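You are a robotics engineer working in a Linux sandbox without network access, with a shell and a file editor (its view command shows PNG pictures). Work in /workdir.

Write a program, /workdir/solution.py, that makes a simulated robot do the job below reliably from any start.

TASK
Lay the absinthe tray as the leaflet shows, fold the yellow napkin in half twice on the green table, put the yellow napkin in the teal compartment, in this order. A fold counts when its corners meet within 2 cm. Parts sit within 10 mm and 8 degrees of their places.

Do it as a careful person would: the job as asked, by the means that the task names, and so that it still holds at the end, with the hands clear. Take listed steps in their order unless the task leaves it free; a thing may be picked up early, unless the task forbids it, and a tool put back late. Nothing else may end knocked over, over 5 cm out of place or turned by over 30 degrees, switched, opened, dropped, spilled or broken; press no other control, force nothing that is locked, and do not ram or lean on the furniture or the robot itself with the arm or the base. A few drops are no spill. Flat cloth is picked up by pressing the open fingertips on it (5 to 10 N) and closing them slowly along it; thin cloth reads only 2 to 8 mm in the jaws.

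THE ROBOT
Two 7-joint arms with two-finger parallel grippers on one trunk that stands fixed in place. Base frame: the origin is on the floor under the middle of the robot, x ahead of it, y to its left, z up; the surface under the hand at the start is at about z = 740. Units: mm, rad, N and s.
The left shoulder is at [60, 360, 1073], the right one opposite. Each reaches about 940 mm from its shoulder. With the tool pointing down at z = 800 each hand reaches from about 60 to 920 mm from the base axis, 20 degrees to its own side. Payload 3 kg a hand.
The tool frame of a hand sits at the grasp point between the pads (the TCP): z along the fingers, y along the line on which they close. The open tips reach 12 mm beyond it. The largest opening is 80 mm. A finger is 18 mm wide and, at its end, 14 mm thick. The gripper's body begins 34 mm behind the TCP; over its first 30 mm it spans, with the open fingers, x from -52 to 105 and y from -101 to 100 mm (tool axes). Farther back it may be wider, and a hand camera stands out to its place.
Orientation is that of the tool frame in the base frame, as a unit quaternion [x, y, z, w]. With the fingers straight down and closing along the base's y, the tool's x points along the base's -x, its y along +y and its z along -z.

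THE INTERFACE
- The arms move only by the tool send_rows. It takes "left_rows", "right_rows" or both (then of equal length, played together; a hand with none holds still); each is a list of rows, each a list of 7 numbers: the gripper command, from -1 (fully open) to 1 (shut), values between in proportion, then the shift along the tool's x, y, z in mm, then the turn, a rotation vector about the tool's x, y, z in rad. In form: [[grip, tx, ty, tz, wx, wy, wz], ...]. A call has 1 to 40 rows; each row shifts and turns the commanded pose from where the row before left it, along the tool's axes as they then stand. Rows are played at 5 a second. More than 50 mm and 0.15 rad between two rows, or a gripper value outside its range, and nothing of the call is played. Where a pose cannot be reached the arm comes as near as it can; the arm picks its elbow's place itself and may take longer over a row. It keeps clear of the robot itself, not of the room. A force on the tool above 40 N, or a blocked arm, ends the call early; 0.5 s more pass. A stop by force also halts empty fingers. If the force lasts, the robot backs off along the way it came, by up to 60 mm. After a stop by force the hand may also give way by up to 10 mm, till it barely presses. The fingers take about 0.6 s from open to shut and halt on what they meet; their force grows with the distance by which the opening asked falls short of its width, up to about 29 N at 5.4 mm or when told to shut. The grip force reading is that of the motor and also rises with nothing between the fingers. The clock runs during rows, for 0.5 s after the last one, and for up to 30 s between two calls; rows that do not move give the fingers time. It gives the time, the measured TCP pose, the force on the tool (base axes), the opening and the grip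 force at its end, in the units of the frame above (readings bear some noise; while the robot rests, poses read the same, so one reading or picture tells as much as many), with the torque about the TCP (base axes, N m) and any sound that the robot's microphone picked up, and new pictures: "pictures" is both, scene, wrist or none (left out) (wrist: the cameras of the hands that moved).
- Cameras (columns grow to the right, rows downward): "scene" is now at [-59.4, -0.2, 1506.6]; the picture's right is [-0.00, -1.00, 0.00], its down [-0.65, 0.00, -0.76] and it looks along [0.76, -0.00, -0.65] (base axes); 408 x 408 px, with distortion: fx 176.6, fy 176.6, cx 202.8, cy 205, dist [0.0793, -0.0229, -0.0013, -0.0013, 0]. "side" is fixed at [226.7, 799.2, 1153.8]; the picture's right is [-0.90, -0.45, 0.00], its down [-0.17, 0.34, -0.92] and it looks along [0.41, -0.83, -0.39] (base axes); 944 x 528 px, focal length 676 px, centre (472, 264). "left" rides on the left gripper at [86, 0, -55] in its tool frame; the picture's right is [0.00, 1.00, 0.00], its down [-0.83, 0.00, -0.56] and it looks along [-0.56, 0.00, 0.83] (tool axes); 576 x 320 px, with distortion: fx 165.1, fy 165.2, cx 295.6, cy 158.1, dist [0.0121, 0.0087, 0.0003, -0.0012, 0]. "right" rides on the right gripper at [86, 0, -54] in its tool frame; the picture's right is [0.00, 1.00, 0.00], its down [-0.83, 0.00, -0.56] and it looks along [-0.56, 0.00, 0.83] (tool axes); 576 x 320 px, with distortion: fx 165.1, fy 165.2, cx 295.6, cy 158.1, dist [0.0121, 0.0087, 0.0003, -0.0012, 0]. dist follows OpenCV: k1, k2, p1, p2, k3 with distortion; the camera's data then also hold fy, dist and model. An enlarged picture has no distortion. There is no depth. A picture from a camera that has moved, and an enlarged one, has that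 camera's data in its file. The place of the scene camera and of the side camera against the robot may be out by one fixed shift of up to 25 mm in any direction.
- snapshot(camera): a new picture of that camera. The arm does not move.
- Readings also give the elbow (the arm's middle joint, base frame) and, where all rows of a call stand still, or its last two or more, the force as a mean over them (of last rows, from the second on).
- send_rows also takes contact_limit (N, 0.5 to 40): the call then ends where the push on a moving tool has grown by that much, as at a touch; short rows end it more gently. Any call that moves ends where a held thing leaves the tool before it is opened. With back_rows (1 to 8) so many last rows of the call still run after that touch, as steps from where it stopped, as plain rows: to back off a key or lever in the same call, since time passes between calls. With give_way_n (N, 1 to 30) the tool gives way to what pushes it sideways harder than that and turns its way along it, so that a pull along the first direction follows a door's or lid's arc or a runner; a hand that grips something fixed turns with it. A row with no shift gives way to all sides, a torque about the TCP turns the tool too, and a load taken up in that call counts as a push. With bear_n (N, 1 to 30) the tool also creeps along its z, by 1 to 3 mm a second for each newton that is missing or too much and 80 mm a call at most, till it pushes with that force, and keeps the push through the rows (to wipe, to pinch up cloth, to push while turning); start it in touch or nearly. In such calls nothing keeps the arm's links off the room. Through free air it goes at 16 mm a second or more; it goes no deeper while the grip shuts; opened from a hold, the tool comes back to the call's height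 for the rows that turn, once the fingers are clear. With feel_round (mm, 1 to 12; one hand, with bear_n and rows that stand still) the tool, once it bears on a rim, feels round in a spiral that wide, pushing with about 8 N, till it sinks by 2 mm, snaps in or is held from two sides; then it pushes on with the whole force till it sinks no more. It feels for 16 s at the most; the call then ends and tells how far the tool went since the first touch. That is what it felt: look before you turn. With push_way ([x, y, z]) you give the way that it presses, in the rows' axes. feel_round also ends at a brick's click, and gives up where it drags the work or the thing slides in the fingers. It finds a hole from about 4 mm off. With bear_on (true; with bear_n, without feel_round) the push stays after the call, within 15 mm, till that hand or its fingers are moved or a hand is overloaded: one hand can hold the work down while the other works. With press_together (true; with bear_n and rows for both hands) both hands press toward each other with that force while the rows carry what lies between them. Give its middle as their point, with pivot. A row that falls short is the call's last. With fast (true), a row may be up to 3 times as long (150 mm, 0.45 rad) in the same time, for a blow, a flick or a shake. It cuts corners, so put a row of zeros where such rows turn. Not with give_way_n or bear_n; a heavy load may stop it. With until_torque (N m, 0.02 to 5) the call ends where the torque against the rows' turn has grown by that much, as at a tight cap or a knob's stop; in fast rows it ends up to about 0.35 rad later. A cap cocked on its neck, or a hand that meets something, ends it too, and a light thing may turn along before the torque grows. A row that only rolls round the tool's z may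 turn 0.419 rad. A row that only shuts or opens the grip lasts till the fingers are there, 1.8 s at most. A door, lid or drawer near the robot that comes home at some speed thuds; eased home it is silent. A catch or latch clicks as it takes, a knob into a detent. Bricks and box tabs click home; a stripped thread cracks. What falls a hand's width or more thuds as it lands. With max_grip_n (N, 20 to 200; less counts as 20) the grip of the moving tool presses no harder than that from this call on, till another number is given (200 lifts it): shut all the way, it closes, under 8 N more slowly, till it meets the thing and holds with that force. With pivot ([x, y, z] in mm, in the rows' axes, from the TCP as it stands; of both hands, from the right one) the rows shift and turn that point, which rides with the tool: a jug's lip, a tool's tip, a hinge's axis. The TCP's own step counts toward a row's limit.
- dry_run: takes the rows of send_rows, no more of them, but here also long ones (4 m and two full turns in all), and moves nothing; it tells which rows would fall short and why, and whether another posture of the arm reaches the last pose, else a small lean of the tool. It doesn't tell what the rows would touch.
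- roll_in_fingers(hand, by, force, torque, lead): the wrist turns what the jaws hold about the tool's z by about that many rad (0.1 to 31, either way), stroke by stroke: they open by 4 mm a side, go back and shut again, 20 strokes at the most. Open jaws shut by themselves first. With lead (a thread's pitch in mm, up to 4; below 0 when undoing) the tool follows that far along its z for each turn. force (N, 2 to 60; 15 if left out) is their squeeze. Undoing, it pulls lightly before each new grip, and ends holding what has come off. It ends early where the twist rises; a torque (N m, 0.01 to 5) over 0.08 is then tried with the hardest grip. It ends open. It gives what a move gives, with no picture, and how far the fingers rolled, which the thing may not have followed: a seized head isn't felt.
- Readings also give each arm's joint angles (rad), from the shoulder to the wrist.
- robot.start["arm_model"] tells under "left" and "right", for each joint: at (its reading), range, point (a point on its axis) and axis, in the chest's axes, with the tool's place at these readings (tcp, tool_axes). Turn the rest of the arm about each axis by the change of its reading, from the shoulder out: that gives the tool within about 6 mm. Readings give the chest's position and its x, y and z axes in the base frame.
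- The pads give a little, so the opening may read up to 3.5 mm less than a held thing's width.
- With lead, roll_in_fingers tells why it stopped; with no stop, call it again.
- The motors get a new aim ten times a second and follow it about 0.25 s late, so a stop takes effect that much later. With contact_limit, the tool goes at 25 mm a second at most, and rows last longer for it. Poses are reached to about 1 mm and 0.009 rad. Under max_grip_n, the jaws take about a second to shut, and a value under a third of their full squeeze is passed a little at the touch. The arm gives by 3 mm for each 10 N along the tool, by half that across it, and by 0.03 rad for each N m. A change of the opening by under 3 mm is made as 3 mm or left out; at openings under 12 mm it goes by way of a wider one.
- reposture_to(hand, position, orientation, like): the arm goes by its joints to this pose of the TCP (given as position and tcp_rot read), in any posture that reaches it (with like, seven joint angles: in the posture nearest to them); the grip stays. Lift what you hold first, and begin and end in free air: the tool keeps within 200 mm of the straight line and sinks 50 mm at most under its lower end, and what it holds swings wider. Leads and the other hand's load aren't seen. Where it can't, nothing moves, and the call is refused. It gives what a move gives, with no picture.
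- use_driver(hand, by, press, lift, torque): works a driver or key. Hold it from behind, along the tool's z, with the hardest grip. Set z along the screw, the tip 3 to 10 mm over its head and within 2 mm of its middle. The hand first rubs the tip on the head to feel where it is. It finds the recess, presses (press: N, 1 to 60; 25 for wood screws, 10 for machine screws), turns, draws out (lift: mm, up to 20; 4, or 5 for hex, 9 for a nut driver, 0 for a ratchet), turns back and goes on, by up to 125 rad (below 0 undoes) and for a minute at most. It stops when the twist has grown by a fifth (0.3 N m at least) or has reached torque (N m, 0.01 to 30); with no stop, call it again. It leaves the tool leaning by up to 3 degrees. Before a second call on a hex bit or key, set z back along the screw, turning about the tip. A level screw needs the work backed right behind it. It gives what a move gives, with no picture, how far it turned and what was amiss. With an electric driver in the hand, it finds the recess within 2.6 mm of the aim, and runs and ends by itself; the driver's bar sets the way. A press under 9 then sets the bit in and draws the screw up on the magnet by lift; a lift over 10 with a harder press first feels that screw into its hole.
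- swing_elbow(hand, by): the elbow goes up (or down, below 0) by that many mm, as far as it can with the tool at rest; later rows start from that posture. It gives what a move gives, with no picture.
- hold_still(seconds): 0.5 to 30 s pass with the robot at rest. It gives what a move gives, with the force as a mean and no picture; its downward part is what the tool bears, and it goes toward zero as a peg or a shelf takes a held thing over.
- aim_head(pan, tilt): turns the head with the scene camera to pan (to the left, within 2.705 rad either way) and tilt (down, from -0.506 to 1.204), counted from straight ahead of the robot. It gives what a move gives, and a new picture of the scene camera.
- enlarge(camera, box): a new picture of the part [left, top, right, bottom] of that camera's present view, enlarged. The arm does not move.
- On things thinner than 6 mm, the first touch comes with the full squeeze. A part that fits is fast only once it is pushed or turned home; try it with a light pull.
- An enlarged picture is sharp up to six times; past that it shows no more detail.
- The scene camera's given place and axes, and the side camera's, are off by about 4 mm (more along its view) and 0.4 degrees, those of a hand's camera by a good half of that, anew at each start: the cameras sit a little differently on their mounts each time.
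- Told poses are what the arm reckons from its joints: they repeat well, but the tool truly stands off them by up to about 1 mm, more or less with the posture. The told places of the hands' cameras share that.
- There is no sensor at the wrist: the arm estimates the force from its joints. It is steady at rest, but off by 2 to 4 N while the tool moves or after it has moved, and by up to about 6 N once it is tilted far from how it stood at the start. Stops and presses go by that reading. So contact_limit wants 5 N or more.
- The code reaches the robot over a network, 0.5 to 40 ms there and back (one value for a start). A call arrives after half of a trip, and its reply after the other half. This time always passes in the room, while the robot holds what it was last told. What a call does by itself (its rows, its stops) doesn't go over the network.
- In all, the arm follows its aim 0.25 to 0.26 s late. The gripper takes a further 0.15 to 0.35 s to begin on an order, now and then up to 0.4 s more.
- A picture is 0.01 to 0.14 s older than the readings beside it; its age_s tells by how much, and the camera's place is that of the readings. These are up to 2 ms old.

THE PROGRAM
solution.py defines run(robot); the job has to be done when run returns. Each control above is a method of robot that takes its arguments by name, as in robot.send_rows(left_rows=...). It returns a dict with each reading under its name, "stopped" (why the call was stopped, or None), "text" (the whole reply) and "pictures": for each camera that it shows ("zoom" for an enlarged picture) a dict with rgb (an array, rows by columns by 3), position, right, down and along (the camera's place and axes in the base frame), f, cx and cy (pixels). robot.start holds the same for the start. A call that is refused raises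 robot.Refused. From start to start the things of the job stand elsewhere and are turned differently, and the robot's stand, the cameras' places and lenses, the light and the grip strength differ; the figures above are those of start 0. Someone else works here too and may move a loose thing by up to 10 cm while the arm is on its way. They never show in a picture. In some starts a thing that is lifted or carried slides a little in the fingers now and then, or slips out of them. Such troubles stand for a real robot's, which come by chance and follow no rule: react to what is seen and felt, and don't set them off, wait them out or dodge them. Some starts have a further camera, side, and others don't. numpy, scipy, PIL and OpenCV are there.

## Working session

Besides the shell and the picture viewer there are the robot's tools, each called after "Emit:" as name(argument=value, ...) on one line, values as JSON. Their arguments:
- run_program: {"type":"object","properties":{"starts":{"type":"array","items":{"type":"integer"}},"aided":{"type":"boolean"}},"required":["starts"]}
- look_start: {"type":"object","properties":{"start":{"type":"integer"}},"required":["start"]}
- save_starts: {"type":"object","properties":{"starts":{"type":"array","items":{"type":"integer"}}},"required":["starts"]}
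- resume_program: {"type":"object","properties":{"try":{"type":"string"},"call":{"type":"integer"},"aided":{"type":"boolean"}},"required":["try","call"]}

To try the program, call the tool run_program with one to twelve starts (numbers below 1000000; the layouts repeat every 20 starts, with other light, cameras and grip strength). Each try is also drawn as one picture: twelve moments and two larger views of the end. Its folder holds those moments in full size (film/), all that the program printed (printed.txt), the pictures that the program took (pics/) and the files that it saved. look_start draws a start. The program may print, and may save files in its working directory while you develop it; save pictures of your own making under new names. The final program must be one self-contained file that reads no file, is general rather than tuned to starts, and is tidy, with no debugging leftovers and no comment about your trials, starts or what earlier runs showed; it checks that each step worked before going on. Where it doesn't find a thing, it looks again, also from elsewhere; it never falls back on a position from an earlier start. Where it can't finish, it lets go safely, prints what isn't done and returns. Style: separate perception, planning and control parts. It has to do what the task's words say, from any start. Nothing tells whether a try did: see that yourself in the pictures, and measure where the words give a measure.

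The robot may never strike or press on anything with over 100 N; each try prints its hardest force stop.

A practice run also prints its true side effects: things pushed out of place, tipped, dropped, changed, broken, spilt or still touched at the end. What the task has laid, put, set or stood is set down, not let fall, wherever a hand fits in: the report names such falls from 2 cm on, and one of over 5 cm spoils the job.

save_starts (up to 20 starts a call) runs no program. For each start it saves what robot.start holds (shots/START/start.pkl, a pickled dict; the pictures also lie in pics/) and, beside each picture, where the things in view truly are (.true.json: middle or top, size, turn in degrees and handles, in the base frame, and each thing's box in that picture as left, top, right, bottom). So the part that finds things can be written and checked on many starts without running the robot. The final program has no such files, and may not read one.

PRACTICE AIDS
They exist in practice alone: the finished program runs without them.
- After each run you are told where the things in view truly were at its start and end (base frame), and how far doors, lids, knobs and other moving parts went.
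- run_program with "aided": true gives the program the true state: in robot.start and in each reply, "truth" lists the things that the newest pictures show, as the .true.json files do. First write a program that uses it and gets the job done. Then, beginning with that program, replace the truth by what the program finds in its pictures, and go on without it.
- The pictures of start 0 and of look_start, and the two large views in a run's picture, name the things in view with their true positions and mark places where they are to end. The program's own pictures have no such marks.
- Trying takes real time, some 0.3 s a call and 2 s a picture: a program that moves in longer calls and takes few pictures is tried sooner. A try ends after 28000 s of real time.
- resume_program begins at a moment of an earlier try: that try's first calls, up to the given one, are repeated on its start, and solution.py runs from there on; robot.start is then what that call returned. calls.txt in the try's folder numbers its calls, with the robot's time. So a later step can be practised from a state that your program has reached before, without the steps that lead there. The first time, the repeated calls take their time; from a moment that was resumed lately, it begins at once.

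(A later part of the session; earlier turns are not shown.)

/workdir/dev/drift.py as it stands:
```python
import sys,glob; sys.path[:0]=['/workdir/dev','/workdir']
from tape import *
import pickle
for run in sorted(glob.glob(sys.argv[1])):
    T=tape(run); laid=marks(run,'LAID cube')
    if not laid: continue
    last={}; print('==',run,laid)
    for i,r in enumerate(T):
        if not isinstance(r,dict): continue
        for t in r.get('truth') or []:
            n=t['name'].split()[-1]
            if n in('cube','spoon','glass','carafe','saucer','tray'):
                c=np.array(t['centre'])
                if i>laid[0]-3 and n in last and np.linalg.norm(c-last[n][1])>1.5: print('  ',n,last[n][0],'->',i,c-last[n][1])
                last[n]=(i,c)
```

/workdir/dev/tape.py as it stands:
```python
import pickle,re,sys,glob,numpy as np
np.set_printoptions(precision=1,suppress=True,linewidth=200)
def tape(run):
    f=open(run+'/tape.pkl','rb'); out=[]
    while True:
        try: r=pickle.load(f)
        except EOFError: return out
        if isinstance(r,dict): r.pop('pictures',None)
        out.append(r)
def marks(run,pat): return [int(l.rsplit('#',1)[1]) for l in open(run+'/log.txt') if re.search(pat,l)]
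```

```bash
cd /workdir && cat src/4_control.py && cat src/5_task.py
```

```text
# ======================================================================== control

class Arms:
    """Turns paths into rows. A path is a list of poses, each with or without a jaw opening."""

    def __init__(self, robot):
        self.robot = robot
        self.reading = robot.start
        self.asked = {hand: self.opening(hand) for hand in HANDS}
        self.linkages = {hand: Linkage(hand, robot.start) for hand in HANDS}

    def pose(self, hand):
        turn = Rotation.from_quat(self.reading[hand + '_tcp_rot'])
        angles = (turn * Rotation.from_euler('y', math.pi)).as_euler('ZYX') * [1, -1, -1]
        return wound(hand, [*self.reading[hand + '_position'], *angles])

    def opening(self, hand):
        return self.reading[hand + '_opening']

    def squeeze(self, hand):
        return self.reading[hand + '_finger_force']

    def holds(self, hand):
        return self.asked[hand] < 1 and self.opening(hand) > 0.5

    def angles(self, hand):
        return np.array(self.reading[hand + '_joint angles'])

    def play(self, paths, step=45, turn=0.14, jaw_step=80, rest=0, **options):
        """Plays the paths of one or both hands in step; returns why they were stopped, if so."""
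        lines = {}
        for hand, path in paths.items():
            line = [np.append(self.pose(hand), self.asked[hand])]
            for pose in path:
                line.append(np.append(pose, line[-1][6])[:7])
            lines[hand] = np.array(line)
        counts = np.max([np.maximum(step_counts(line, step, turn),
                                    np.ceil(np.abs(np.diff(line[:, 6])) / jaw_step).astype(int))
                         for line in lines.values()], axis=0)
        rows = {hand: self.rows(np.vstack([line[0], divided(line, counts), *[line[-1]] * rest]))
                for hand, line in lines.items()}
        for first in range(0, counts.sum() + rest, 40):
            chunk = {hand + '_rows': rows[hand][first:first + 40] for hand in rows}
            self.reading = self.robot.send_rows(**chunk, **options)
            for hand in rows:
                self.asked[hand] = 40 * (1 - chunk[hand + '_rows'][-1][0])
            if self.reading['stopped']:
                return self.reading['stopped']
        return None

    @staticmethod
    def rows(line):
        axes = tool_axes(line)
        shifts = np.einsum('kji,kj->ki', axes[:-1], np.diff(line[:, :3], axis=0))
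        turns = Rotation.from_matrix(np.einsum('kji,kjl->kil', axes[:-1], axes[1:])).as_rotvec()
        return np.column_stack([np.clip(1 - line[1:, 6] / 40, -1, 1), shifts, turns]).tolist()

    def move(self, paths, slack=5, **options):
        """As play, for moves that have to arrive."""
        stopped = self.play(paths, **options)
        if stopped:
            self.wait(paths, 5)  # fingers that have lost their hold shut meanwhile
            raise Trouble(stopped)
        for hand, path in paths.items():
            if np.linalg.norm(self.pose(hand)[:3] - path[-1][:3]) > slack:
                raise Trouble(f'the {hand} hand fell short')

    def nudge(self, shifts, **options):
        return self.play({hand: [shifted(self.pose(hand), by)] for hand, by in shifts.items()},
                         **options)

    def jaws(self, hands, opening, jaw_step=80, rest=2, **options):
        """Opens or shuts the fingers in place; a first touch may end a call, so it is repeated."""
        for _ in range(3):
            if not self.play({hand: [np.append(self.pose(hand), opening)] for hand in hands},
                             jaw_step=jaw_step, rest=rest, **options):
                break

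    def wait(self, hands, rows, **options):
        self.nudge({hand: np.zeros(3) for hand in hands}, rest=rows - 1, **options)

    def press(self, hand, force, touch):
        """Presses down with a force, which the arm's give of about 2 N per mm tells best."""
        start = self.pose(hand)[2]
        depth = start - touch + 0.8
        self.nudge({hand: -UP * depth}, step=3, rest=2)
        given = depth - (start - self.pose(hand)[2])
        self.nudge({hand: -UP * (force / 2 - given)}, rest=2)

    def reposture(self, hand, pose, like):
        try:
            self.reading = self.robot.reposture_to(
                hand=hand, position=pose[:3].tolist(), like=like.tolist(),
                orientation=Rotation.from_matrix(tool_axes(pose)).as_quat().tolist())
        except self.robot.Refused:
            return False
        return True

    def bend(self, hand, path, posture):
        """Follows a path by the joints toward a posture. By rows, an arm that passes near a
        singular posture may leave it twisted either way."""
        for done, pose in enumerate(path):
            angles = self.angles(hand)
            if not self.reposture(hand, pose, angles + (posture - angles) / (len(path) - done)):
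                break

    def unwind(self, hand, stride=0.3):
        """Long moves wind an arm toward the ends of its joints; this takes the twist out."""
        pose, reached, linkage = self.pose(hand), self.angles(hand), self.linkages[hand]
        for posture in linkage.unwinding(reached, *linkage.forward(reached)[:2]):
            if np.abs(posture - reached).max() > stride:
                reached = posture
                if not self.reposture(hand, pose, posture):
                    break

    def can_follow(self, hand, path):
        line = np.array([np.append(self.pose(hand), 80), *path])
        reply = self.robot.dry_run(**{hand + '_rows': self.rows(line)})
        return 'fall short' not in reply['text']


# ======================================================================== the job

def parking(hand):
    return pose_at((340, 680 * SIDE[hand], 1080))


class Worker:
    """What all steps share: the arms, the eyes and what is known of the scene."""

    def __init__(self, robot):
        self.arms = Arms(robot)
        self.eyes = Eyes(robot, self.arms)
        self.scene, self.laid = self.eyes.scene, []
        self.planner = Planner(self.scene, self.arms.linkages)

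    def travel(self, hand, pose, opening=None, load=(), skip=(), **options):
        """Takes a hand to a pose by a clear route; the jaws change only once it is there."""
        self.arms.unwind(hand)
        start = self.arms.pose(hand)
        path = list(self.planner.route(hand, start, wound(hand, pose), self.arms.angles(hand),
                                       self.arms.opening(hand), load, skip))
        if opening is not None:
            path.append(np.append(path[-1], opening))
        self.arms.move({hand: path}, slack=12, turn=0.145, rest=1, **options)
        self.arms.unwind(hand)

    def rise(self, hand, height):
        """Lifts a hand straight out from among the things."""
        pose = self.arms.pose(hand)
        if pose[2] < height - 10:
            top = within_reach(hand, at_height(pose, height))
            self.arms.play({hand: [at_height(pose, min(pose[2] + 30, height)), top]}, step=25)

    def park(self, hand):
        """Takes an empty hand aside, by its joints if the arm cannot follow the route."""
        pose = parking(hand)
        if np.linalg.norm(self.arms.pose(hand)[:3] - pose[:3]) > 20:
            try:
                self.travel(hand, pose)
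            except Trouble:
                self.rise(hand, 1100)
                self.arms.reposture(hand, pose, self.arms.linkages[hand].natural(pose))

    def look_from_above(self, hand, point, yaw, height):
        self.park(OTHER[hand])
        self.travel(hand, self.planner.viewpoint(hand, point, yaw, height), 80)

    def survey(self, offsets=(0, -30, 30)):
        """Looks over the table from above all things on it, and from elsewhere if one is missed."""
        arms = self.arms
        arms.play({hand: [np.append(at_height(arms.pose(hand), 1060), 80)] for hand in HANDS})
        for offset in offsets:
            for x in (400, 560, 720):
                arms.play({hand: [pose_at((x + offset, y + offset, 1060), 0, -19 * DEG)]
                           for hand, y in zip(HANDS, (270, -290))}, rest=1)
                self.eyes.glance(near=x == 400)
            missed = self.eyes.take_stock(self.laid)
            if not missed:
                return
        raise Unfinished('not found: ' + ', '.join(missed))

    def persist(self, step, tries):
        """Repeats a step until it reports that it is done, looking anew after each trouble."""
        troubles = []
        for attempt in range(tries):
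            try:
                if step():
                    return
            except Trouble as trouble:
                troubles.append(str(trouble))
                if troubles.count(str(trouble)) > 5:
                    raise Unfinished(trouble) from trouble
                print(f'Looking again: {trouble}')
                self.withdraw()
                self.survey(np.roll((-30, 30, 0), attempt))
        raise Unfinished(f'given up after {tries} tries')

    def withdraw(self):
        """Lowers what the fingers still hold until it rests, lets go and takes the hands aside."""
        arms = self.arms
        holding = [hand for hand in HANDS if arms.holds(hand)]
        if holding:
            arms.play({hand: [at_height(arms.pose(hand), TABLE + 22)] for hand in holding},
                      step=5, contact_limit=5)
        for hand in holding:
            arms.jaws([hand], min(80, arms.opening(hand) + 24), jaw_step=6)
        for hand in HANDS:
            self.rise(hand, 940)
        for hand in HANDS:
            self.park(hand)


class TrayLayer:
    """Puts the parts on the tray."""

    def __init__(self, worker):
        self.worker, self.arms, self.eyes = worker, worker.arms, worker.eyes
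        self.scene, self.planner, self.laid = worker.scene, worker.planner, worker.laid
        self.measured_tray, self.missed, self.corrected = None, set(), []

    def measure_tray(self):
        """Takes a close look at the rings, unless the tray is still where that last showed it."""
        if self.laid[1:] or np.array_equal(self.scene['tray'], self.measured_tray):
            return
        rings = placed(self.scene['tray'], (-15, *LARGE_RING[1:]))
        self.worker.look_from_above('right', rings, 0, 230)
        view = self.eyes.look('right', rings, 300)
        if not self.eyes.confirm('tray', [view], self.scene['tray'], 10, 0.05, lenient=True):
            raise Trouble('the tray is not where it was')
        self.measured_tray = self.scene['tray']

    def lay_next(self):
        """One transfer of the next part toward its place; True once all parts are laid."""
        name = PARTS[len(self.laid)]
        self.measure_tray()
        if self.in_place(name):
            hand = 'right'
            self.look_down_on(name, hand, 0)
        else:
            self.corrected += [name] * int(self.planner.misfit(name) < 1.5)
            move = self.planner.next_transfer(name, self.eyes.napkin)
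            hand, from_tray = move.hand, self.eyes.footing(self.scene[name]) > 0
            if from_tray:
                self.measured_tray = None  # fingers that shut on its floor may shift it
            if not self.carry_out(move) or move.spot is not None or from_tray:
                return False
        if self.inspect(name, hand):
            self.laid.append(name)
        return len(self.laid) == len(PARTS)

    def in_place(self, name):
        """The margin kept to the task's limits shrinks with each attempt to correct a part."""
        return self.planner.misfit(name) < min(0.85, 0.65 + 0.1 * self.corrected.count(name))

    def carry_out(self, move):
        yaw = self.grasp_pose(move)[3]
        self.worker.park(OTHER[move.hand])
        try:
            if not self.approach(move):
                return False
            if not self.in_place(move.name):
                self.pick(move)
                self.put(move)
        except Trouble:
            self.planner.failures.append((move.name, move.hand, yaw))
            raise
        return True

    def grasp_pose(self, move):
        return wound(move.hand, placed(self.scene[move.name], move.grasp))

    def approach(self, move):
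        """Comes down over the part, looking on the way; False if it has to be planned anew."""
        name, hand, grip = move.name, move.hand, GRIPS[move.name]
        over_top = HEIGHT[name] + 14 - move.grasp[2]
        planned = self.scene[name]
        for height in (110, 25, 25, 25):
            before = self.scene[name]
            hover = shifted(self.grasp_pose(move), UP * (over_top + height))
            if height > 50:
                self.worker.travel(hand, within_reach(hand, hover), grip.opening)
                if on_glass(planned):  # whose rim misleads a look from afar
                    continue
            else:
                self.arms.move({hand: [hover]}, step=30, rest=1)
            view = self.eyes.look_at(hand, name, 200 if height > 50 else 150)
            reach = 8 if on_glass(planned) else 35
            if not self.eyes.confirm(name, [view], before, reach, lenient=name in self.missed):
                self.missed.add(name)
                raise Trouble(f'the {name} is not where it was')
            now = self.scene[name]
            if distance(planned, now) > 12 or abs(wrap(now[3] - planned[3])) > 10 * DEG:
                break
            if height < 50 and distance(before, now) < 3.5:
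                return True
        return False

    def pick(self, move):
        name, hand, arms = move.name, move.hand, self.arms
        grasp, grip = self.grasp_pose(move), GRIPS[name]
        arms.move({hand: [shifted(grasp, UP * (HEIGHT[name] + 22 - move.grasp[2]))]}, step=10)
        arms.play({hand: [grasp]}, step=5, contact_limit=6)
        if arms.pose(hand)[2] > grasp[2] + 4:
            arms.play({hand: [grasp]}, step=3, contact_limit=6)
        if arms.pose(hand)[2] > grasp[2] + (14 if name == 'saucer' else 4):  # it may lie tilted
            raise Trouble(f'the fingers met something over the {name}')
        arms.jaws([hand], 0, jaw_step=grip.jaw_step, rest=3)
        if arms.squeeze(hand) < 14:
            arms.jaws([hand], grip.release)
            arms.jaws([hand], 0, rest=3)
        self.check_hold(move)

    def check_hold(self, move):
        grip = GRIPS[move.name]
        if not grip.narrowest <= self.arms.opening(move.hand) <= grip.widest:
            raise Trouble(f'the {move.name} is not in the fingers')

    def put(self, move):
        """Carries the part to where it is to go, or back if that cannot be done."""
        name, hand, held = move.name, move.hand, move.release
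        try:
            self.arms.move({hand: [shifted(self.arms.pose(hand), UP * GRIPS[name].lift)]}, step=10)
            self.bring_over(move, self.planner.release_pose(move, move.release))
            if move.spot is None and self.eyes.has_moved(hand, SUPPORT[name]):
                if SUPPORT[name] in self.laid:
                    self.laid.pop()
                raise Trouble(f'the {SUPPORT[name]} has moved')
            if name == 'spoon':
                slide = self.eyes.slide(hand, name, carried(self.arms.pose(hand), held))
                held = shifted(held, (-slide, 0, 0))
            release = self.planner.release_pose(move, held)
            self.arms.move({hand: [shifted(release, UP * (22 + GRIPS[name].sag / 2))]}, step=10)
            self.check_hold(move)
        except Trouble:
            if self.arms.holds(hand):
                back = wound(hand, placed(spun(self.scene[name], move.grasp[3] - move.release[3]),
                                          move.release))
                self.bring_over(move, back)
                self.set_down(move, back)
            raise
        self.set_down(move, release)
        self.scene[name] = spun(self.planner.goal(name) if move.spot is None else move.spot,
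                                move.spin)

    def bring_over(self, move, pose):
        self.check_hold(move)
        self.worker.travel(move.hand, shifted(pose, UP * 35), skip=(move.name,),
                           load=load_points(move.name, move.release), step=GRIPS[move.name].pace)
        self.check_hold(move)

    def set_down(self, move, pose):
        """Lowers the part until it rests, lets it go and leaves it."""
        name, hand, arms = move.name, move.hand, self.arms
        arms.play({hand: [pose]}, step=3, contact_limit=5)
        if arms.pose(hand)[2] > pose[2] + 2:
            arms.play({hand: [pose]}, step=2, contact_limit=5)
        arms.jaws([hand], GRIPS[name].release, jaw_step=4)
        away = shifted(pose, -tool_axes(pose)[:, 2] * 22 if name == 'saucer' else UP * 22)
        arms.play({hand: [away]}, step=5)
        hover = shifted(away, UP * (HEIGHT[name] + 60 - move.release[2]))
        arms.play({hand: [np.append(within_reach(hand, hover), max(60, GRIPS[name].release))]},
                  step=25, rest=1)

    def look_down_on(self, name, hand, yaw):
        self.worker.look_from_above(hand, self.scene[name][:3] + UP * HEIGHT[name], yaw, 190)

    def inspect(self, name, hand):
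        """Whether the part is in its place, looking from further sides where that is in doubt."""
        eyes, expected, yaw, views = self.eyes, self.scene[name], self.arms.pose(hand)[3], []
        for turn in (0, 60, -60):
            if views:
                self.look_down_on(name, hand, yaw + turn * DEG)
            views.append(eyes.look_at(hand, name, 130 if name == 'cube' else 200))
            found = eyes.confirm(name, views, expected, 4 if name == 'cube' and not turn else 14)
            if found and self.in_place(name):
                return True
        if not found:
            raise Trouble(f'the {name} is not where it was put')
        return False

    def check_stack(self):
        """Makes sure that the parts still stand as they were laid, which the topmost one tells."""
        name = PARTS[-1]
        self.look_down_on(name, 'right', 0)
        if not self.inspect(name, 'right') and self.planner.misfit(name) > 1:
            raise Unfinished(f'the {name} has left its place')
        return True
```

Emit:
run_program(starts=[847,851,852,850,856,857,855,858], aided=true)

```text
start 847: the program ran to its end; ended at 537 s after 262 calls; force stops 0; side effects: none; picture: runs/088_start847/film.png
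truly, at the start (base frame, mm): walnut serving tray middle [583.0, -261.0, 751.0], turned -38.0 degrees; corked water carafe middle [751.0, 308.0, 794.0], turned -127.0 degrees; green-rimmed saucer middle [449.0, 334.0, 749.0], turned 87.0 degrees; absinthe glass middle [599.0, 298.0, 803.0], turned 3.0 degrees; slotted spoon middle [633.0, 493.0, 760.0], turned 153.0 degrees; sugar cube middle [726.0, 194.0, 748.0], turned 96.0 degrees; yellow napkin middle [566.0, 104.0, 740.0], its own corners [[403.0, 254.0, 741.0], [416.0, -48.0, 741.0], [720.0, -41.0, 741.0], [706.0, 262.0, 741.0]], 100% lying open; green table top [720.0, 100.0, 740.0], turned -90.0 degrees; teal compartment top [543.0, -313.0, 746.0], turned -38.0 degrees; spoon rest middle [650.0, 484.0, 749.0], turned -117.0 degrees
truly, at the end (base frame, mm): walnut serving tray middle [583.0, -261.0, 751.0], turned -38.0 degrees; corked water carafe middle [694.0, -218.0, 800.0], turned -149.0 degrees; green-rimmed saucer middle [615.0, -156.0, 755.0], turned -12.0 degrees; absinthe glass middle [615.0, -155.0, 814.0], turned -38.0 degrees; slotted spoon middle [595.0, -139.0, 880.0], turned 142.0 degrees; sugar cube middle [615.0, -154.0, 888.0], turned 52.0 degrees; yellow napkin middle [540.0, -312.0, 749.0], its own corners [[526.0, -211.0, 747.0], [526.0, -216.0, 748.0], [522.0, -222.0, 750.0], [532.0, -220.0, 747.0]], 27% lying open; green table top [720.0, 100.0, 740.0], turned -90.0 degrees; teal compartment top [543.0, -313.0, 746.0], turned -38.0 degrees

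start 851: the program ran to its end; ended at 682 s after 325 calls; force stops 0; side effects: none; picture: runs/088_start851/film.png
truly, at the start (base frame, mm): walnut serving tray middle [773.0, -477.0, 751.0], turned -77.0 degrees; corked water carafe middle [876.0, 353.0, 794.0], turned -53.0 degrees; green-rimmed saucer middle [600.0, 179.0, 749.0], turned -96.0 degrees; absinthe glass middle [862.0, 211.0, 803.0], turned 103.0 degrees; slotted spoon middle [656.0, 335.0, 760.0], turned -159.0 degrees; sugar cube middle [871.0, -65.0, 748.0], turned -76.0 degrees; yellow napkin middle [666.0, -46.0, 740.0], its own corners [[503.0, 104.0, 741.0], [516.0, -198.0, 741.0], [820.0, -190.0, 741.0], [806.0, 112.0, 741.0]], 100% lying open; green table top [820.0, -50.0, 740.0], turned -90.0 degrees; teal compartment top [709.0, -491.0, 746.0], turned -77.0 degrees
truly, at the end (base frame, mm): walnut serving tray middle [773.0, -477.0, 751.0], turned -77.0 degrees; corked water carafe middle [888.0, -516.0, 800.0], turned -158.0 degrees; green-rimmed saucer middle [864.0, -415.0, 755.0], turned 171.0 degrees; absinthe glass middle [865.0, -415.0, 814.0], turned -3.0 degrees; slotted spoon middle [860.0, -390.0, 880.0], turned 103.0 degrees; sugar cube middle [865.0, -415.0, 888.0], turned -167.0 degrees; yellow napkin middle [706.0, -486.0, 749.0], its own corners [[768.0, -404.0, 747.0], [768.0, -410.0, 748.0], [762.0, -411.0, 750.0], [765.0, -414.0, 747.0]], 27% lying open; green table top [820.0, -50.0, 740.0], turned -90.0 degrees; teal compartment top [709.0, -491.0, 746.0], turned -77.0 degrees
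Looking again: stopped in row 7 (right hand): the held thing left the tool; the commanded pose is now the measured one

start 852: the program ran to its end; ended at 543 s after 266 calls; force stops 0; side effects: none; picture: runs/088_start852/film.png
truly, at the start (base frame, mm): walnut serving tray middle [486.0, -429.0, 751.0], turned 130.0 degrees; corked water carafe middle [352.0, 402.0, 794.0], turned -109.0 degrees; green-rimmed saucer middle [345.0, 202.0, 749.0], turned -92.0 degrees; absinthe glass middle [468.0, 235.0, 803.0], turned 92.0 degrees; slotted spoon middle [536.0, 337.0, 760.0], turned 177.0 degrees; sugar cube middle [481.0, 42.0, 749.0], turned -70.0 degrees; yellow napkin middle [466.0, -46.0, 740.0], its own corners [[303.0, 104.0, 741.0], [316.0, -198.0, 741.0], [620.0, -190.0, 741.0], [606.0, 112.0, 741.0]], 100% lying open; green table top [620.0, -50.0, 740.0], turned -90.0 degrees; teal compartment top [536.0, -387.0, 746.0], turned 130.0 degrees; leaflet middle [779.0, 70.0, 873.0], turned -85.0 degrees; spoon rest middle [555.0, 336.0, 749.0], turned -93.0 degrees
truly, at the end (base frame, mm): walnut serving tray middle [486.0, -429.0, 751.0], turned 130.0 degrees; corked water carafe middle [368.0, -448.0, 800.0], turned -39.0 degrees; green-rimmed saucer middle [434.0, -522.0, 755.0], turned 21.0 degrees; absinthe glass middle [432.0, -524.0, 814.0], turned 12.0 degrees; slotted spoon middle [449.0, -544.0, 880.0], turned -50.0 degrees; sugar cube middle [432.0, -525.0, 888.0], turned -140.0 degrees; yellow napkin middle [538.0, -391.0, 750.0], its own corners [[548.0, -490.0, 747.0], [527.0, -488.0, 750.0], [537.0, -486.0, 753.0], [544.0, -477.0, 747.0]], 28% lying open; green table top [620.0, -50.0, 740.0],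 turned -90.0 degrees; teal compartment top [536.0, -387.0, 746.0], turned 130.0 degrees

start 850: the program ran to its end; ended at 582 s after 293 calls; force stops 0; side effects: none; picture: runs/088_start850/film.png
truly, at the start (base frame, mm): walnut serving tray middle [535.0, -536.0, 751.0], turned -81.0 degrees; corked water carafe middle [564.0, 114.0, 794.0], turned 178.0 degrees; green-rimmed saucer middle [383.0, 170.0, 749.0], turned -88.0 degrees; absinthe glass middle [759.0, 249.0, 803.0], turned 40.0 degrees; slotted spoon middle [479.0, 314.0, 760.0], turned -152.0 degrees; sugar cube middle [498.0, 101.0, 748.0], turned -33.0 degrees; yellow napkin middle [476.0, -106.0, 740.0], its own corners [[315.0, 47.0, 741.0], [324.0, -256.0, 741.0], [627.0, -253.0, 741.0], [619.0, 50.0, 741.0]], 100% lying open; green table top [620.0, -100.0, 740.0], turned -90.0 degrees; teal compartment top [470.0, -546.0, 746.0], turned -81.0 degrees; leaflet middle [771.0, -124.0, 873.0], turned -88.0 degrees; spoon rest middle [496.0, 323.0, 749.0], turned -62.0 degrees
truly, at the end (base frame, mm): walnut serving tray middle [535.0, -536.0, 751.0], turned -81.0 degrees; corked water carafe middle [645.0, -580.0, 800.0], turned 111.0 degrees; green-rimmed saucer middle [631.0, -480.0, 755.0], turned -169.0 degrees; absinthe glass middle [631.0, -480.0, 814.0], turned -90.0 degrees; slotted spoon middle [628.0, -455.0, 880.0], turned 98.0 degrees; sugar cube middle [631.0, -479.0, 888.0], turned -82.0 degrees; yellow napkin middle [461.0, -548.0, 750.0], its own corners [[522.0, -475.0, 748.0], [527.0, -476.0, 748.0], [519.0, -475.0, 749.0], [521.0, -484.0, 747.0]], 27% lying open; green table top [620.0, -100.0, 740.0], turned -90.0 degrees; teal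 compartment top [470.0, -546.0, 746.0], turned -81.0 degrees
Looking again: the glass is not where it was

start 856: the program ran to its end; ended at 485 s after 246 calls; force stops 0; side effects: none; picture: runs/088_start856/film.png
truly, at the start (base frame, mm): walnut serving tray middle [512.0, -321.0, 751.0], turned -108.0 degrees; corked water carafe middle [667.0, 34.0, 794.0], turned -122.0 degrees; green-rimmed saucer middle [380.0, 251.0, 749.0], turned -102.0 degrees; absinthe glass middle [553.0, 250.0, 803.0], turned -118.0 degrees; slotted spoon middle [449.0, 366.0, 760.0], turned 177.0 degrees; sugar cube middle [411.0, 94.0, 749.0], turned 61.0 degrees; yellow napkin middle [466.0, 4.0, 740.0], its own corners [[303.0, 154.0, 741.0], [316.0, -148.0, 741.0], [620.0, -141.0, 741.0], [606.0, 162.0, 741.0]], 100% lying open; green table top [620.0, 0.0, 740.0], turned -90.0 degrees; teal compartment top [449.0, -300.0, 746.0], turned -108.0 degrees; spoon rest middle [468.0, 365.0, 749.0], turned -93.0 degrees; leaflet middle [853.0, 12.0, 873.0], turned -89.0 degrees
truly, at the end (base frame, mm): walnut serving tray middle [512.0, -321.0, 751.0], turned -108.0 degrees; corked water carafe middle [593.0, -411.0, 800.0], turned -155.0 degrees; green-rimmed saucer middle [624.0, -319.0, 755.0], turned 166.0 degrees; absinthe glass middle [625.0, -316.0, 814.0], turned -165.0 degrees; slotted spoon middle [631.0, -293.0, 880.0], turned 72.0 degrees; sugar cube middle [623.0, -316.0, 888.0], turned 72.0 degrees; yellow napkin middle [440.0, -301.0, 750.0], its own corners [[525.0, -253.0, 747.0], [529.0, -255.0, 748.0], [521.0, -252.0, 751.0], [520.0, -265.0, 747.0]], 27% lying open; green table top [620.0, 0.0, 740.0], turned -90.0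 degrees; teal compartment top [449.0, -300.0, 746.0], turned -108.0 degrees

start 857: the program ran to its end; ended at 437 s after 245 calls; force stops 0; side effects: wj abs spoon on the floor; picture: runs/088_start857/film.png
truly, at the start (base frame, mm): walnut serving tray middle [659.0, -206.0, 751.0], turned 76.0 degrees; corked water carafe middle [815.0, 295.0, 794.0], turned 42.0 degrees; green-rimmed saucer middle [527.0, 340.0, 749.0], turned -93.0 degrees; absinthe glass middle [705.0, 350.0, 803.0], turned -93.0 degrees; slotted spoon middle [706.0, 505.0, 760.0], turned 152.0 degrees; sugar cube middle [613.0, 305.0, 748.0], turned -152.0 degrees; yellow napkin middle [616.0, 104.0, 740.0], its own corners [[453.0, 254.0, 741.0], [466.0, -48.0, 741.0], [770.0, -41.0, 741.0], [756.0, 262.0, 741.0]], 100% lying open; green table top [770.0, 100.0, 740.0], turned -90.0 degrees; teal compartment top [723.0, -222.0, 746.0], turned 76.0 degrees; spoon rest middle [723.0, 497.0, 749.0], turned -118.0 degrees
truly, at the end (base frame, mm): walnut serving tray middle [659.0, -206.0, 751.0], turned 76.0 degrees; corked water carafe middle [575.0, -122.0, 800.0], turned -63.0 degrees; green-rimmed saucer middle [552.0, -221.0, 755.0], turned -156.0 degrees; absinthe glass middle [550.0, -220.0, 814.0], turned -93.0 degrees; slotted spoon middle [183.0, -268.0, 2.0], turned 80.0 degrees; sugar cube middle [613.0, 305.0, 748.0], turned -152.0 degrees; yellow napkin middle [616.0, 104.0, 740.0], its own corners [[453.0, 253.0, 741.0], [466.0, -47.0, 741.0], [769.0, -41.0, 741.0], [756.0, 262.0, 741.0]], 100% lying open; green table top [770.0, 100.0, 740.0], turned -90.0 degrees; teal compartment top [723.0, -222.0, 746.0], turned 76.0 degrees
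Looking again: stopped in row 8 (left hand): the held thing left the tool; the commanded pose is now the measured one
Looking again: stopped in row 22 (left hand): the held thing left the tool; the commanded pose is now the measured one
Looking again: no way to bring the spoon to its place
Looking again: no way to bring the spoon to its place
Looking again: no way to bring the spoon to its place
Looking again: no way to bring the spoon to its place
Looking again: no way to bring the spoon to its place
Not done: laying the tray, the first fold, the second fold, smoothing the folded napkin, putting it in the teal compartment, smoothing it there, the last check of the tray (no way to bring the spoon to its place)

start 855: the program ran to its end; ended at 651 s after 312 calls; force stops 0; side effects: none; picture: runs/088_start855/film.png
truly, at the start (base frame, mm): walnut serving tray middle [714.0, -431.0, 751.0], turned -134.0 degrees; corked water carafe middle [783.0, 160.0, 794.0], turned -89.0 degrees; green-rimmed saucer middle [554.0, 225.0, 749.0], turned -180.0 degrees; absinthe glass middle [689.0, 157.0, 803.0], turned -100.0 degrees; slotted spoon middle [689.0, 346.0, 760.0], turned -164.0 degrees; sugar cube middle [807.0, 54.0, 749.0], turned -4.0 degrees; yellow napkin middle [666.0, -46.0, 740.0], its own corners [[503.0, 104.0, 741.0], [516.0, -198.0, 741.0], [820.0, -190.0, 741.0], [806.0, 112.0, 741.0]], 100% lying open; green table top [820.0, -50.0, 740.0], turned -90.0 degrees; teal compartment top [666.0, -385.0, 746.0], turned -134.0 degrees; spoon rest middle [707.0, 351.0, 749.0], turned -74.0 degrees; leaflet middle [965.0, 36.0, 873.0], turned -93.0 degrees
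truly, at the end (base frame, mm): walnut serving tray middle [714.0, -431.0, 751.0], turned -134.0 degrees; corked water carafe middle [746.0, -548.0, 800.0], turned -57.0 degrees; green-rimmed saucer middle [810.0, -469.0, 755.0], turned 123.0 degrees; absinthe glass middle [813.0, -470.0, 814.0], turned -114.0 degrees; slotted spoon middle [833.0, -452.0, 880.0], turned 47.0 degrees; sugar cube middle [817.0, -471.0, 888.0], turned -43.0 degrees; yellow napkin middle [666.0, -379.0, 750.0], its own corners [[770.0, -379.0, 748.0], [765.0, -381.0, 749.0], [758.0, -375.0, 750.0], [758.0, -381.0, 747.0]], 28% lying open; green table top [820.0, -50.0, 740.0], turned -90.0 degrees; teal compartment top [666.0, -385.0, 746.0], turned -134.0 degrees
Looking again: stopped in row 7 (left hand): the held thing left the tool; the commanded pose is now the measured one

start 858: the program ran to its end; ended at 586 s after 285 calls; force stops 0; side effects: none; picture: runs/088_start858/film.png
truly, at the start (base frame, mm): walnut serving tray middle [584.0, -408.0, 751.0], turned -163.0 degrees; corked water carafe middle [656.0, 218.0, 794.0], turned 92.0 degrees; green-rimmed saucer middle [439.0, 247.0, 749.0], turned 176.0 degrees; absinthe glass middle [709.0, 380.0, 803.0], turned -34.0 degrees; slotted spoon middle [436.0, 395.0, 760.0], turned 161.0 degrees; sugar cube middle [531.0, 63.0, 749.0], turned 179.0 degrees; yellow napkin middle [516.0, 4.0, 740.0], its own corners [[353.0, 154.0, 741.0], [366.0, -148.0, 741.0], [670.0, -141.0, 741.0], [656.0, 162.0, 741.0]], 100% lying open; green table top [670.0, 0.0, 740.0], turned -90.0 degrees; teal compartment top [565.0, -345.0, 746.0], turned -163.0 degrees; leaflet middle [884.0, 79.0, 873.0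], turned -87.0 degrees; spoon rest middle [454.0, 389.0, 749.0], turned -109.0 degrees
truly, at the end (base frame, mm): walnut serving tray middle [584.0, -408.0, 751.0], turned -163.0 degrees; corked water carafe middle [556.0, -523.0, 800.0], turned 49.0 degrees; green-rimmed saucer middle [651.0, -496.0, 755.0], turned 39.0 degrees; absinthe glass middle [652.0, -495.0, 814.0], turned -103.0 degrees; slotted spoon middle [679.0, -486.0, 880.0], turned 18.0 degrees; sugar cube middle [654.0, -493.0, 888.0], turned 108.0 degrees; yellow napkin middle [569.0, -349.0, 749.0], its own corners [[514.0, -435.0, 748.0], [513.0, -430.0, 748.0], [520.0, -428.0, 750.0], [518.0, -425.0, 747.0]], 28% lying open; green table top [670.0, 0.0, 740.0], turned -90.0 degrees; teal compartment top [565.0, -345.0, 746.0], turned -163.0 degrees
```

```bash
cd /workdir && cut -c1-220 runs/088_start857/log.txt | head -80; cat runs/088_start857/calls.txt | sed -n 95,150p | cut -c1-200
```

```text
  rec table fit 0.91 err [-6.4,-0.,0.,0.] cpu 1.72 #12
  rec leaflet fit 0.77 err [0.8,1.7,0.,-0.3] cpu 1.86 #12
  rec tray fit 0.83 err [0.,0.4,0.,0.1] cpu 4.80 #12
  rec rest fit 0.74 err [0.2,-0.1,0.,0.4] cpu 2.04 #12
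  rec saucer fit 0.94 err [0.1,2.2,0.,0.] cpu 0.89 #12
  rec carafe fit 0.64 err [0.2,1.,0.,0.] cpu 0.87 #12
  rec spoon fit 0.69 err [0.8,2.5,0.,-0.3] cpu 3.24 #12
  rec cube fit 0.64 err [-0.6,1.1,0.,-1.1] cpu 1.48 #12
  rec glass fit 0.54 err [1.1,0.7,0.,0.] cpu 1.57 #12
  see tray 1 10 fit 0.70 err [0.8,-1.6,0.,-0.4] moved 2 #16
PLAN carafe left cost 0.1 spot None yaw 15 pitch 0 rel roll 0 spin 195 cpu 0.1 #16
  see carafe 1 35 fit 0.78 err [0.1,0.2,0.,0.] moved 1 #20
  see carafe 1 35 fit 0.69 err [0.4,0.3,0.,0.] moved 0 #22
  picked carafe 26.90 28.30 #25
  stays tray best 0.62 [1.3,-1.8,0.,0.] open 26.90 #29
  see carafe 1 14 fit 0.51 err [0.7,-0.8,0.,0.] moved 1 #35
LAID carafe misfit 0.12 true [-0.2,-2.,0.,-0.] t 78.70 #35
PLAN saucer right cost 4.9 spot None yaw 105 pitch 0 rel roll 36 spin 330 cpu 0.5 #35
  see saucer 1 35 fit 0.98 err [-1.,-0.1,0.,0.] moved 2 #43
  see saucer 1 35 fit 0.81 err [-1.1,-0.,0.,0.] moved 0 #45
  picked saucer 7.10 28.80 #48
  stays tray best 0.46 [-1.,-0.1,0.,0.3] open 3.70 #52
  see saucer 1 14 fit 0.91 err [-0.1,-0.1,0.,0.] moved 3 #58
LAID saucer misfit 0.26 true [-0.9,-3.6,0.,-0.] t 126.80 #58
PLAN glass left cost 0.0 spot None yaw -45 pitch 0 rel roll 0 spin 195 cpu 0.3 #58
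  see glass 1 35 fit 0.57 err [1.5,0.3,0.,0.] moved 1 #64
  see glass 1 35 fit 0.54 err [0.9,0.3,0.,0.] moved 1 #66
  picked glass 70.70 28.80 #69
  STOP left stopped in row 8 (left hand): the held thing left the tool; the comman [128.9,473.7,-20.] [679.6,253.1,884.,-0.9,-0.,-0.] [-0.1,0.5,0.3,1.9,-0.2,0.8,-0.6] [] #71
PRINT Looking again: stopped in row 8 (left hand): the held thing left the tool; the commanded pose is now the measured one #72
  see leaflet 8 12 fit 0.81 err [1.5,2.4,0.,0.1] moved 1 #88
  rec leaflet fit 0.81 err [0.8,1.7,0.,-0.3] cpu 0.58 #88
  see tray 8 12 fit 0.79 err [1.6,-0.7,0.,-0.1] moved 1 #88
  rec tray fit 0.79 err [0.8,-1.6,0.,-0.4] cpu 0.54 #88
  see rest 8 12 fit 0.80 err [0.2,-0.5,0.,0.3] moved 0 #88
  rec rest fit 0.80 err [0.2,-0.1,0.,0.4] cpu 0.13 #88
  see spoon 8 12 fit 0.70 err [0.5,1.7,0.,-0.2] moved 1 #88
  rec spoon fit 0.70 err [0.8,2.5,0.,-0.3] cpu 0.12 #88
  see cube 8 12 fit 0.62 err [-0.3,1.2,0.,-0.9] moved 0 #88
  rec cube fit 0.62 err [-0.6,1.1,0.,-1.1] cpu 0.07 #88
  MISS glass 8 12 fit 0.06 err [8.7,71.8,0.,0.] moved 10 #88
  rec glass fit 0.52 err [0.9,1.,0.,0.] cpu 1.78 #88
PLAN glass left cost 0.1 spot None yaw -90 pitch 0 rel roll 0 spin 195 cpu 0.3 #88
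  see glass 1 35 fit 0.49 err [0.6,-0.1,0.,0.] moved 1 #94
  see glass 1 35 fit 0.50 err [0.5,-0.1,0.,0.] moved 0 #96
  picked glass 72.80 29.20 #99
  stays saucer best 0.74 [1.,-0.3,0.,0.] open 72.80 #104
  see glass 1 14 fit 0.51 err [0.7,-0.4,0.,0.] moved 0 #110
LAID glass misfit 0.13 true [-0.5,-1.4,0.,-0.] t 222.50 #110
PLAN spoon left cost 3.7 spot [614.8,90.,741.,0.] yaw -28 pitch 0 rel roll 0 spin 0 cpu 2.7 #110
  STOP left None [1.6,-0.3,-4.6] [673.2,526.1,881.4,-0.5,0.,0.] [0.,0.5,-0.3,1.9,0.2,0.8,-0.9] [] #111
  see spoon 1 35 fit 0.97 err [0.9,0.7,0.,0.5] moved 2 #112
  see spoon 1 35 fit 0.93 err [0.6,0.5,0.,0.5] moved 0 #114
  picked spoon 9.20 29.10 #117
  slide 14 true [-1.5,-0.3,2.6] #121
PLAN spoon left cost 2.3 spot None yaw -180 pitch 10 rel roll 0 spin 0 cpu 0.3 #126
  see spoon 1 35 fit 0.92 err [-0.3,0.,0.,-0.] moved 15 #129
PLAN spoon left cost 2.3 spot None yaw 180 pitch 10 rel roll 0 spin 0 cpu 0.3 #129
  see spoon 1 35 fit 0.82 err [0.,-0.,0.,-0.1] moved 0 #131
  see spoon 1 35 fit 0.79 err [-0.1,0.1,0.,-0.2] moved 0 #133
  picked spoon 8.80 28.60 #136
  STOP left stopped in row 22 (left hand): the held thing left the tool; the comma [-0.5,-0.6,-1.5] [533.7,-282.8,925.9,-1.8,0.2,0.] [0.8,0.9,0.2,1.,0.,1.1,-0.9] [] #138
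PRINT Looking again: stopped in row 22 (left hand): the held thing left the tool; the commanded pose is now the measured one #139
  see leaflet 8 12 fit 0.86 err [1.4,2.6,0.,-0.] moved 1 #155
  rec leaflet fit 0.86 err [0.8,1.7,0.,-0.3] cpu 0.50 #155
  see tray 8 12 fit 0.71 err [1.2,-0.1,0.,0.1] moved 2 #155
  rec tray fit 0.71 err [0.8,-1.6,0.,-0.4] cpu 0.44 #155
  see rest 8 12 fit 0.80 err [0.4,-0.1,0.,0.4] moved 0 #155
  rec rest fit 0.80 err [0.2,-0.1,0.,0.4] cpu 0.10 #155
  MISS spoon 8 12 fit 0.01 err [418.7,368.9,743.,92.9] moved 12 #155
  rec spoon fit 0.31 err [429.8,194.6,742.,-98.9] cpu 2.93 #155
  see cube 8 12 fit 0.66 err [0.3,1.,0.,-1.3] moved 1 #155
  rec cube fit 0.66 err [-0.6,1.1,0.,-1.1] cpu 0.06 #155
PRINT Looking again: no way to bring the spoon to its place #155
  see leaflet 8 12 fit 0.83 err [0.9,2.,0.,0.] moved 0 #172
  rec leaflet fit 0.83 err [0.8,1.7,0.,-0.3] cpu 0.46 #172
  see tray 8 12 fit 0.72 err [1.2,-0.1,0.,0.1] moved 2 #172
  rec tray fit 0.72 err [0.8,-1.6,0.,-0.4] cpu 0.40 #172
  see rest 8 12 fit 0.83 err [-0.1,-0.2,0.,0.4] moved 0 #172
  rec rest fit 0.83 err [0.2,-0.1,0.,0.4] cpu 0.09 #172
95 189.9 s send_rows
96 189.9 s enlarge
97 190.9 s send_rows
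98 192.9 s send_rows
99 197.2 s send_rows
100 198.3 s send_rows
101 207.1 s send_rows
102 209.2 s send_rows
103 210.4 s reposture_to
104 210.4 s enlarge
105 211.4 s send_rows
106 213.7 s send_rows
107 219.7 s send_rows
108 221.2 s send_rows
109 222.5 s send_rows
110 222.5 s enlarge
111 232.7 s send_rows
112 232.7 s enlarge
113 234.2 s send_rows
114 234.2 s enlarge
115 235.2 s send_rows
116 236.5 s send_rows
117 239.1 s send_rows
118 240.4 s send_rows
119 244.7 s send_rows
120 245.9 s reposture_to
121 246.0 s enlarge
122 247.2 s send_rows
123 249.4 s send_rows
124 251.8 s send_rows
125 253.3 s send_rows
126 254.6 s send_rows
127 261.7 s send_rows
128 262.9 s reposture_to
129 262.9 s enlarge
130 265.1 s send_rows
131 265.1 s enlarge
132 266.5 s send_rows
133 266.6 s enlarge
134 267.6 s send_rows
135 268.7 s send_rows
136 271.2 s send_rows
137 272.6 s send_rows
138 277.5 s send_rows
139 279.0 s send_rows
140 280.0 s send_rows
141 287.9 s send_rows
142 289.1 s reposture_to
143 290.3 s reposture_to
144 291.6 s send_rows
145 294.3 s send_rows
146 294.3 s enlarge
147 294.3 s enlarge
148 294.4 s enlarge
149 294.4 s enlarge
150 296.1 s send_rows
```

```bash
cd /workdir && grep -E "NAP|STOP|PRINT" runs/088_start852/log.txt | cut -c1-260; python3 dev/drift.py 'runs/088_*'
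```

```text
  STOP right None [-1.8,-0.4,-3.7] [350.7,403.4,968.3,1.3,0.2,-0.] [1.,1.,0.5,0.9,-0.4,1.1,0.] [] #17
  STOP right stopped in row 10 (right hand): the force on the tool changed by as mu [0.4,-0.,0.8] [367.9,-449.1,838.8,2.5,0.2,0.] [-0.2,-0.1,-0.,2.9,0.1,0.5,-2.9] [] #30
  STOP right stopped in row 4 (right hand): the force on the tool changed by as muc [0.,-0.1,1.5] [299.3,229.1,762.6,4.2,0.,-0.4] [1.,0.8,0.3,1.7,-0.8,0.9,-2.4] [] #42
  STOP right None [2.1,0.3,3.7] [435.1,-524.3,907.7,0.4,0.,0.] [-0.,-0.1,-0.4,2.7,-0.1,0.6,-0.8] [] #67
  STOP right stopped in row 9 (right hand): the force on the tool changed by as muc [-0.,0.3,0.2] [433.,-524.3,869.2,0.4,-0.,0.] [-0.3,-0.,-0.1,2.7,-0.,0.4,-0.8] [] #71
NAP edge err -0.96 #121
NAP sides err [[3.7,0.6],[2.3,0.1],[-0.2,0.7],[2.2,-1.8]] #128
  STOP left None [-0.2,0.5,-4.6] [458.2,86.9,779.1,-1.6,0.,-0.] [0.4,0.4,0.2,2.4,-0.2,0.3,-0.8] [] #133
NAP pinch 2.30 2.30 #133
NAP strip 0.49 y -3 [[1,1],[-9,-6],[-306,-9],[-302,-4]] hang 28 #147
NAP clamp True 2.30 2.30 lean 22 F [-0.2,0.8,7.4] #168
NAP B [-7.6,10.2] 2.1 [[0,1],[-2,-13]] #173
NAP folded S 20.3 [[-9,-5],[4,-9],[4,2],[1,11]] way -138 B [[3,1],[0,-12],[11,-12],[20,-10]] #184
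NAP pat left [484.4,60.,760.,-1.3,0.,0.] tip err [10.1,0.1] #184
NAP folded S 20.3 [[-9,-6],[4,-9],[3,3],[1,11]] way -139 B [[4,1],[1,-12],[13,-11],[21,-10]] #190
NAP folded S 20.1 [[-9,-6],[4,-9],[3,3],[1,11]] way -5 B  #201
NAP push hand [596.9,94.9] true x-F 105 heading -1 seen [389.1,104.2] expected [376.1,115.5] #205
NAP push hand [522.2,106.8] true x-F 62 heading 1 seen [346.5,104.9] expected [337.,123.9] #207
NAP push hand [482.6,111.] true x-F 22 heading 2 seen [306.7,104.7] expected [293.7,120.4] #209
NAP push hand [442.9,112.7] true x-F -18 heading 3 seen [266.8,103.1] expected [253.8,117.9] #211
NAP push hand [422.9,113.] true x-F -37 heading 4 seen [246.5,101.8] expected [234.,114.3] #213
NAP folded S 20.0 [[-9,-6],[5,-8],[3,3],[1,11]] way 1 B  #221
NAP over S 20.0 [[-9,-6],[5,-8],[3,3],[1,11]] hang 34 y 109 #222
NAP clamp True 5.70 lean 22 F [2.5,0.4,3.9] #232
NAP diagonal 3.6 off -7.8 #232
NAP hanging centre in hand [-4.,-0.3,-80.1] corners [-5.8,0.3,9.6] lean [-0.5,0.1] #239
NAP hanging centre in hand [-4.,-0.3,-80.1] corners [-5.8,0.3,9.6] lean [-0.5,0.1] #240
NAP end S 21.4 [[-10,-2],[2,-9],[1,1],[7,10]] z [1.,4.,10.,1.] centre [-4.3,1.7,4.] t 502.80 #246
NAP lies centre [4.3,1.8,4.] corners [97.6,10.5,4.] way -95 #246
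NAP pat right [536.4,-466.9,766.,3.1,0.,0.] tip err [-3.8,-2.] #246
NAP hanging centre in hand [4.5,-75.8,-11.6] corners [-4.8,18.,-14.6] lean [-0.1,0.2] #250
NAP hanging centre in hand [4.5,-75.8,-11.6] corners [-4.8,18.,-14.6] lean [-0.1,0.2] #251
NAP end S 21.3 [[-10,-3],[2,-9],[1,2],[7,10]] z [1.,4.,7.,1.] centre [-4.3,1.7,4.] t 523.30 #254
NAP lies centre [4.3,1.8,4.] corners [98.1,11.,3.2] way -95 #254
== runs/088_start847 [115, 259]
== runs/088_start850 [151, 292]
== runs/088_start851 [190, 324]
== runs/088_start852 [115, 263]
== runs/088_start855 [176, 310]
== runs/088_start856 [103, 244]
== runs/088_start858 [146, 283]
```

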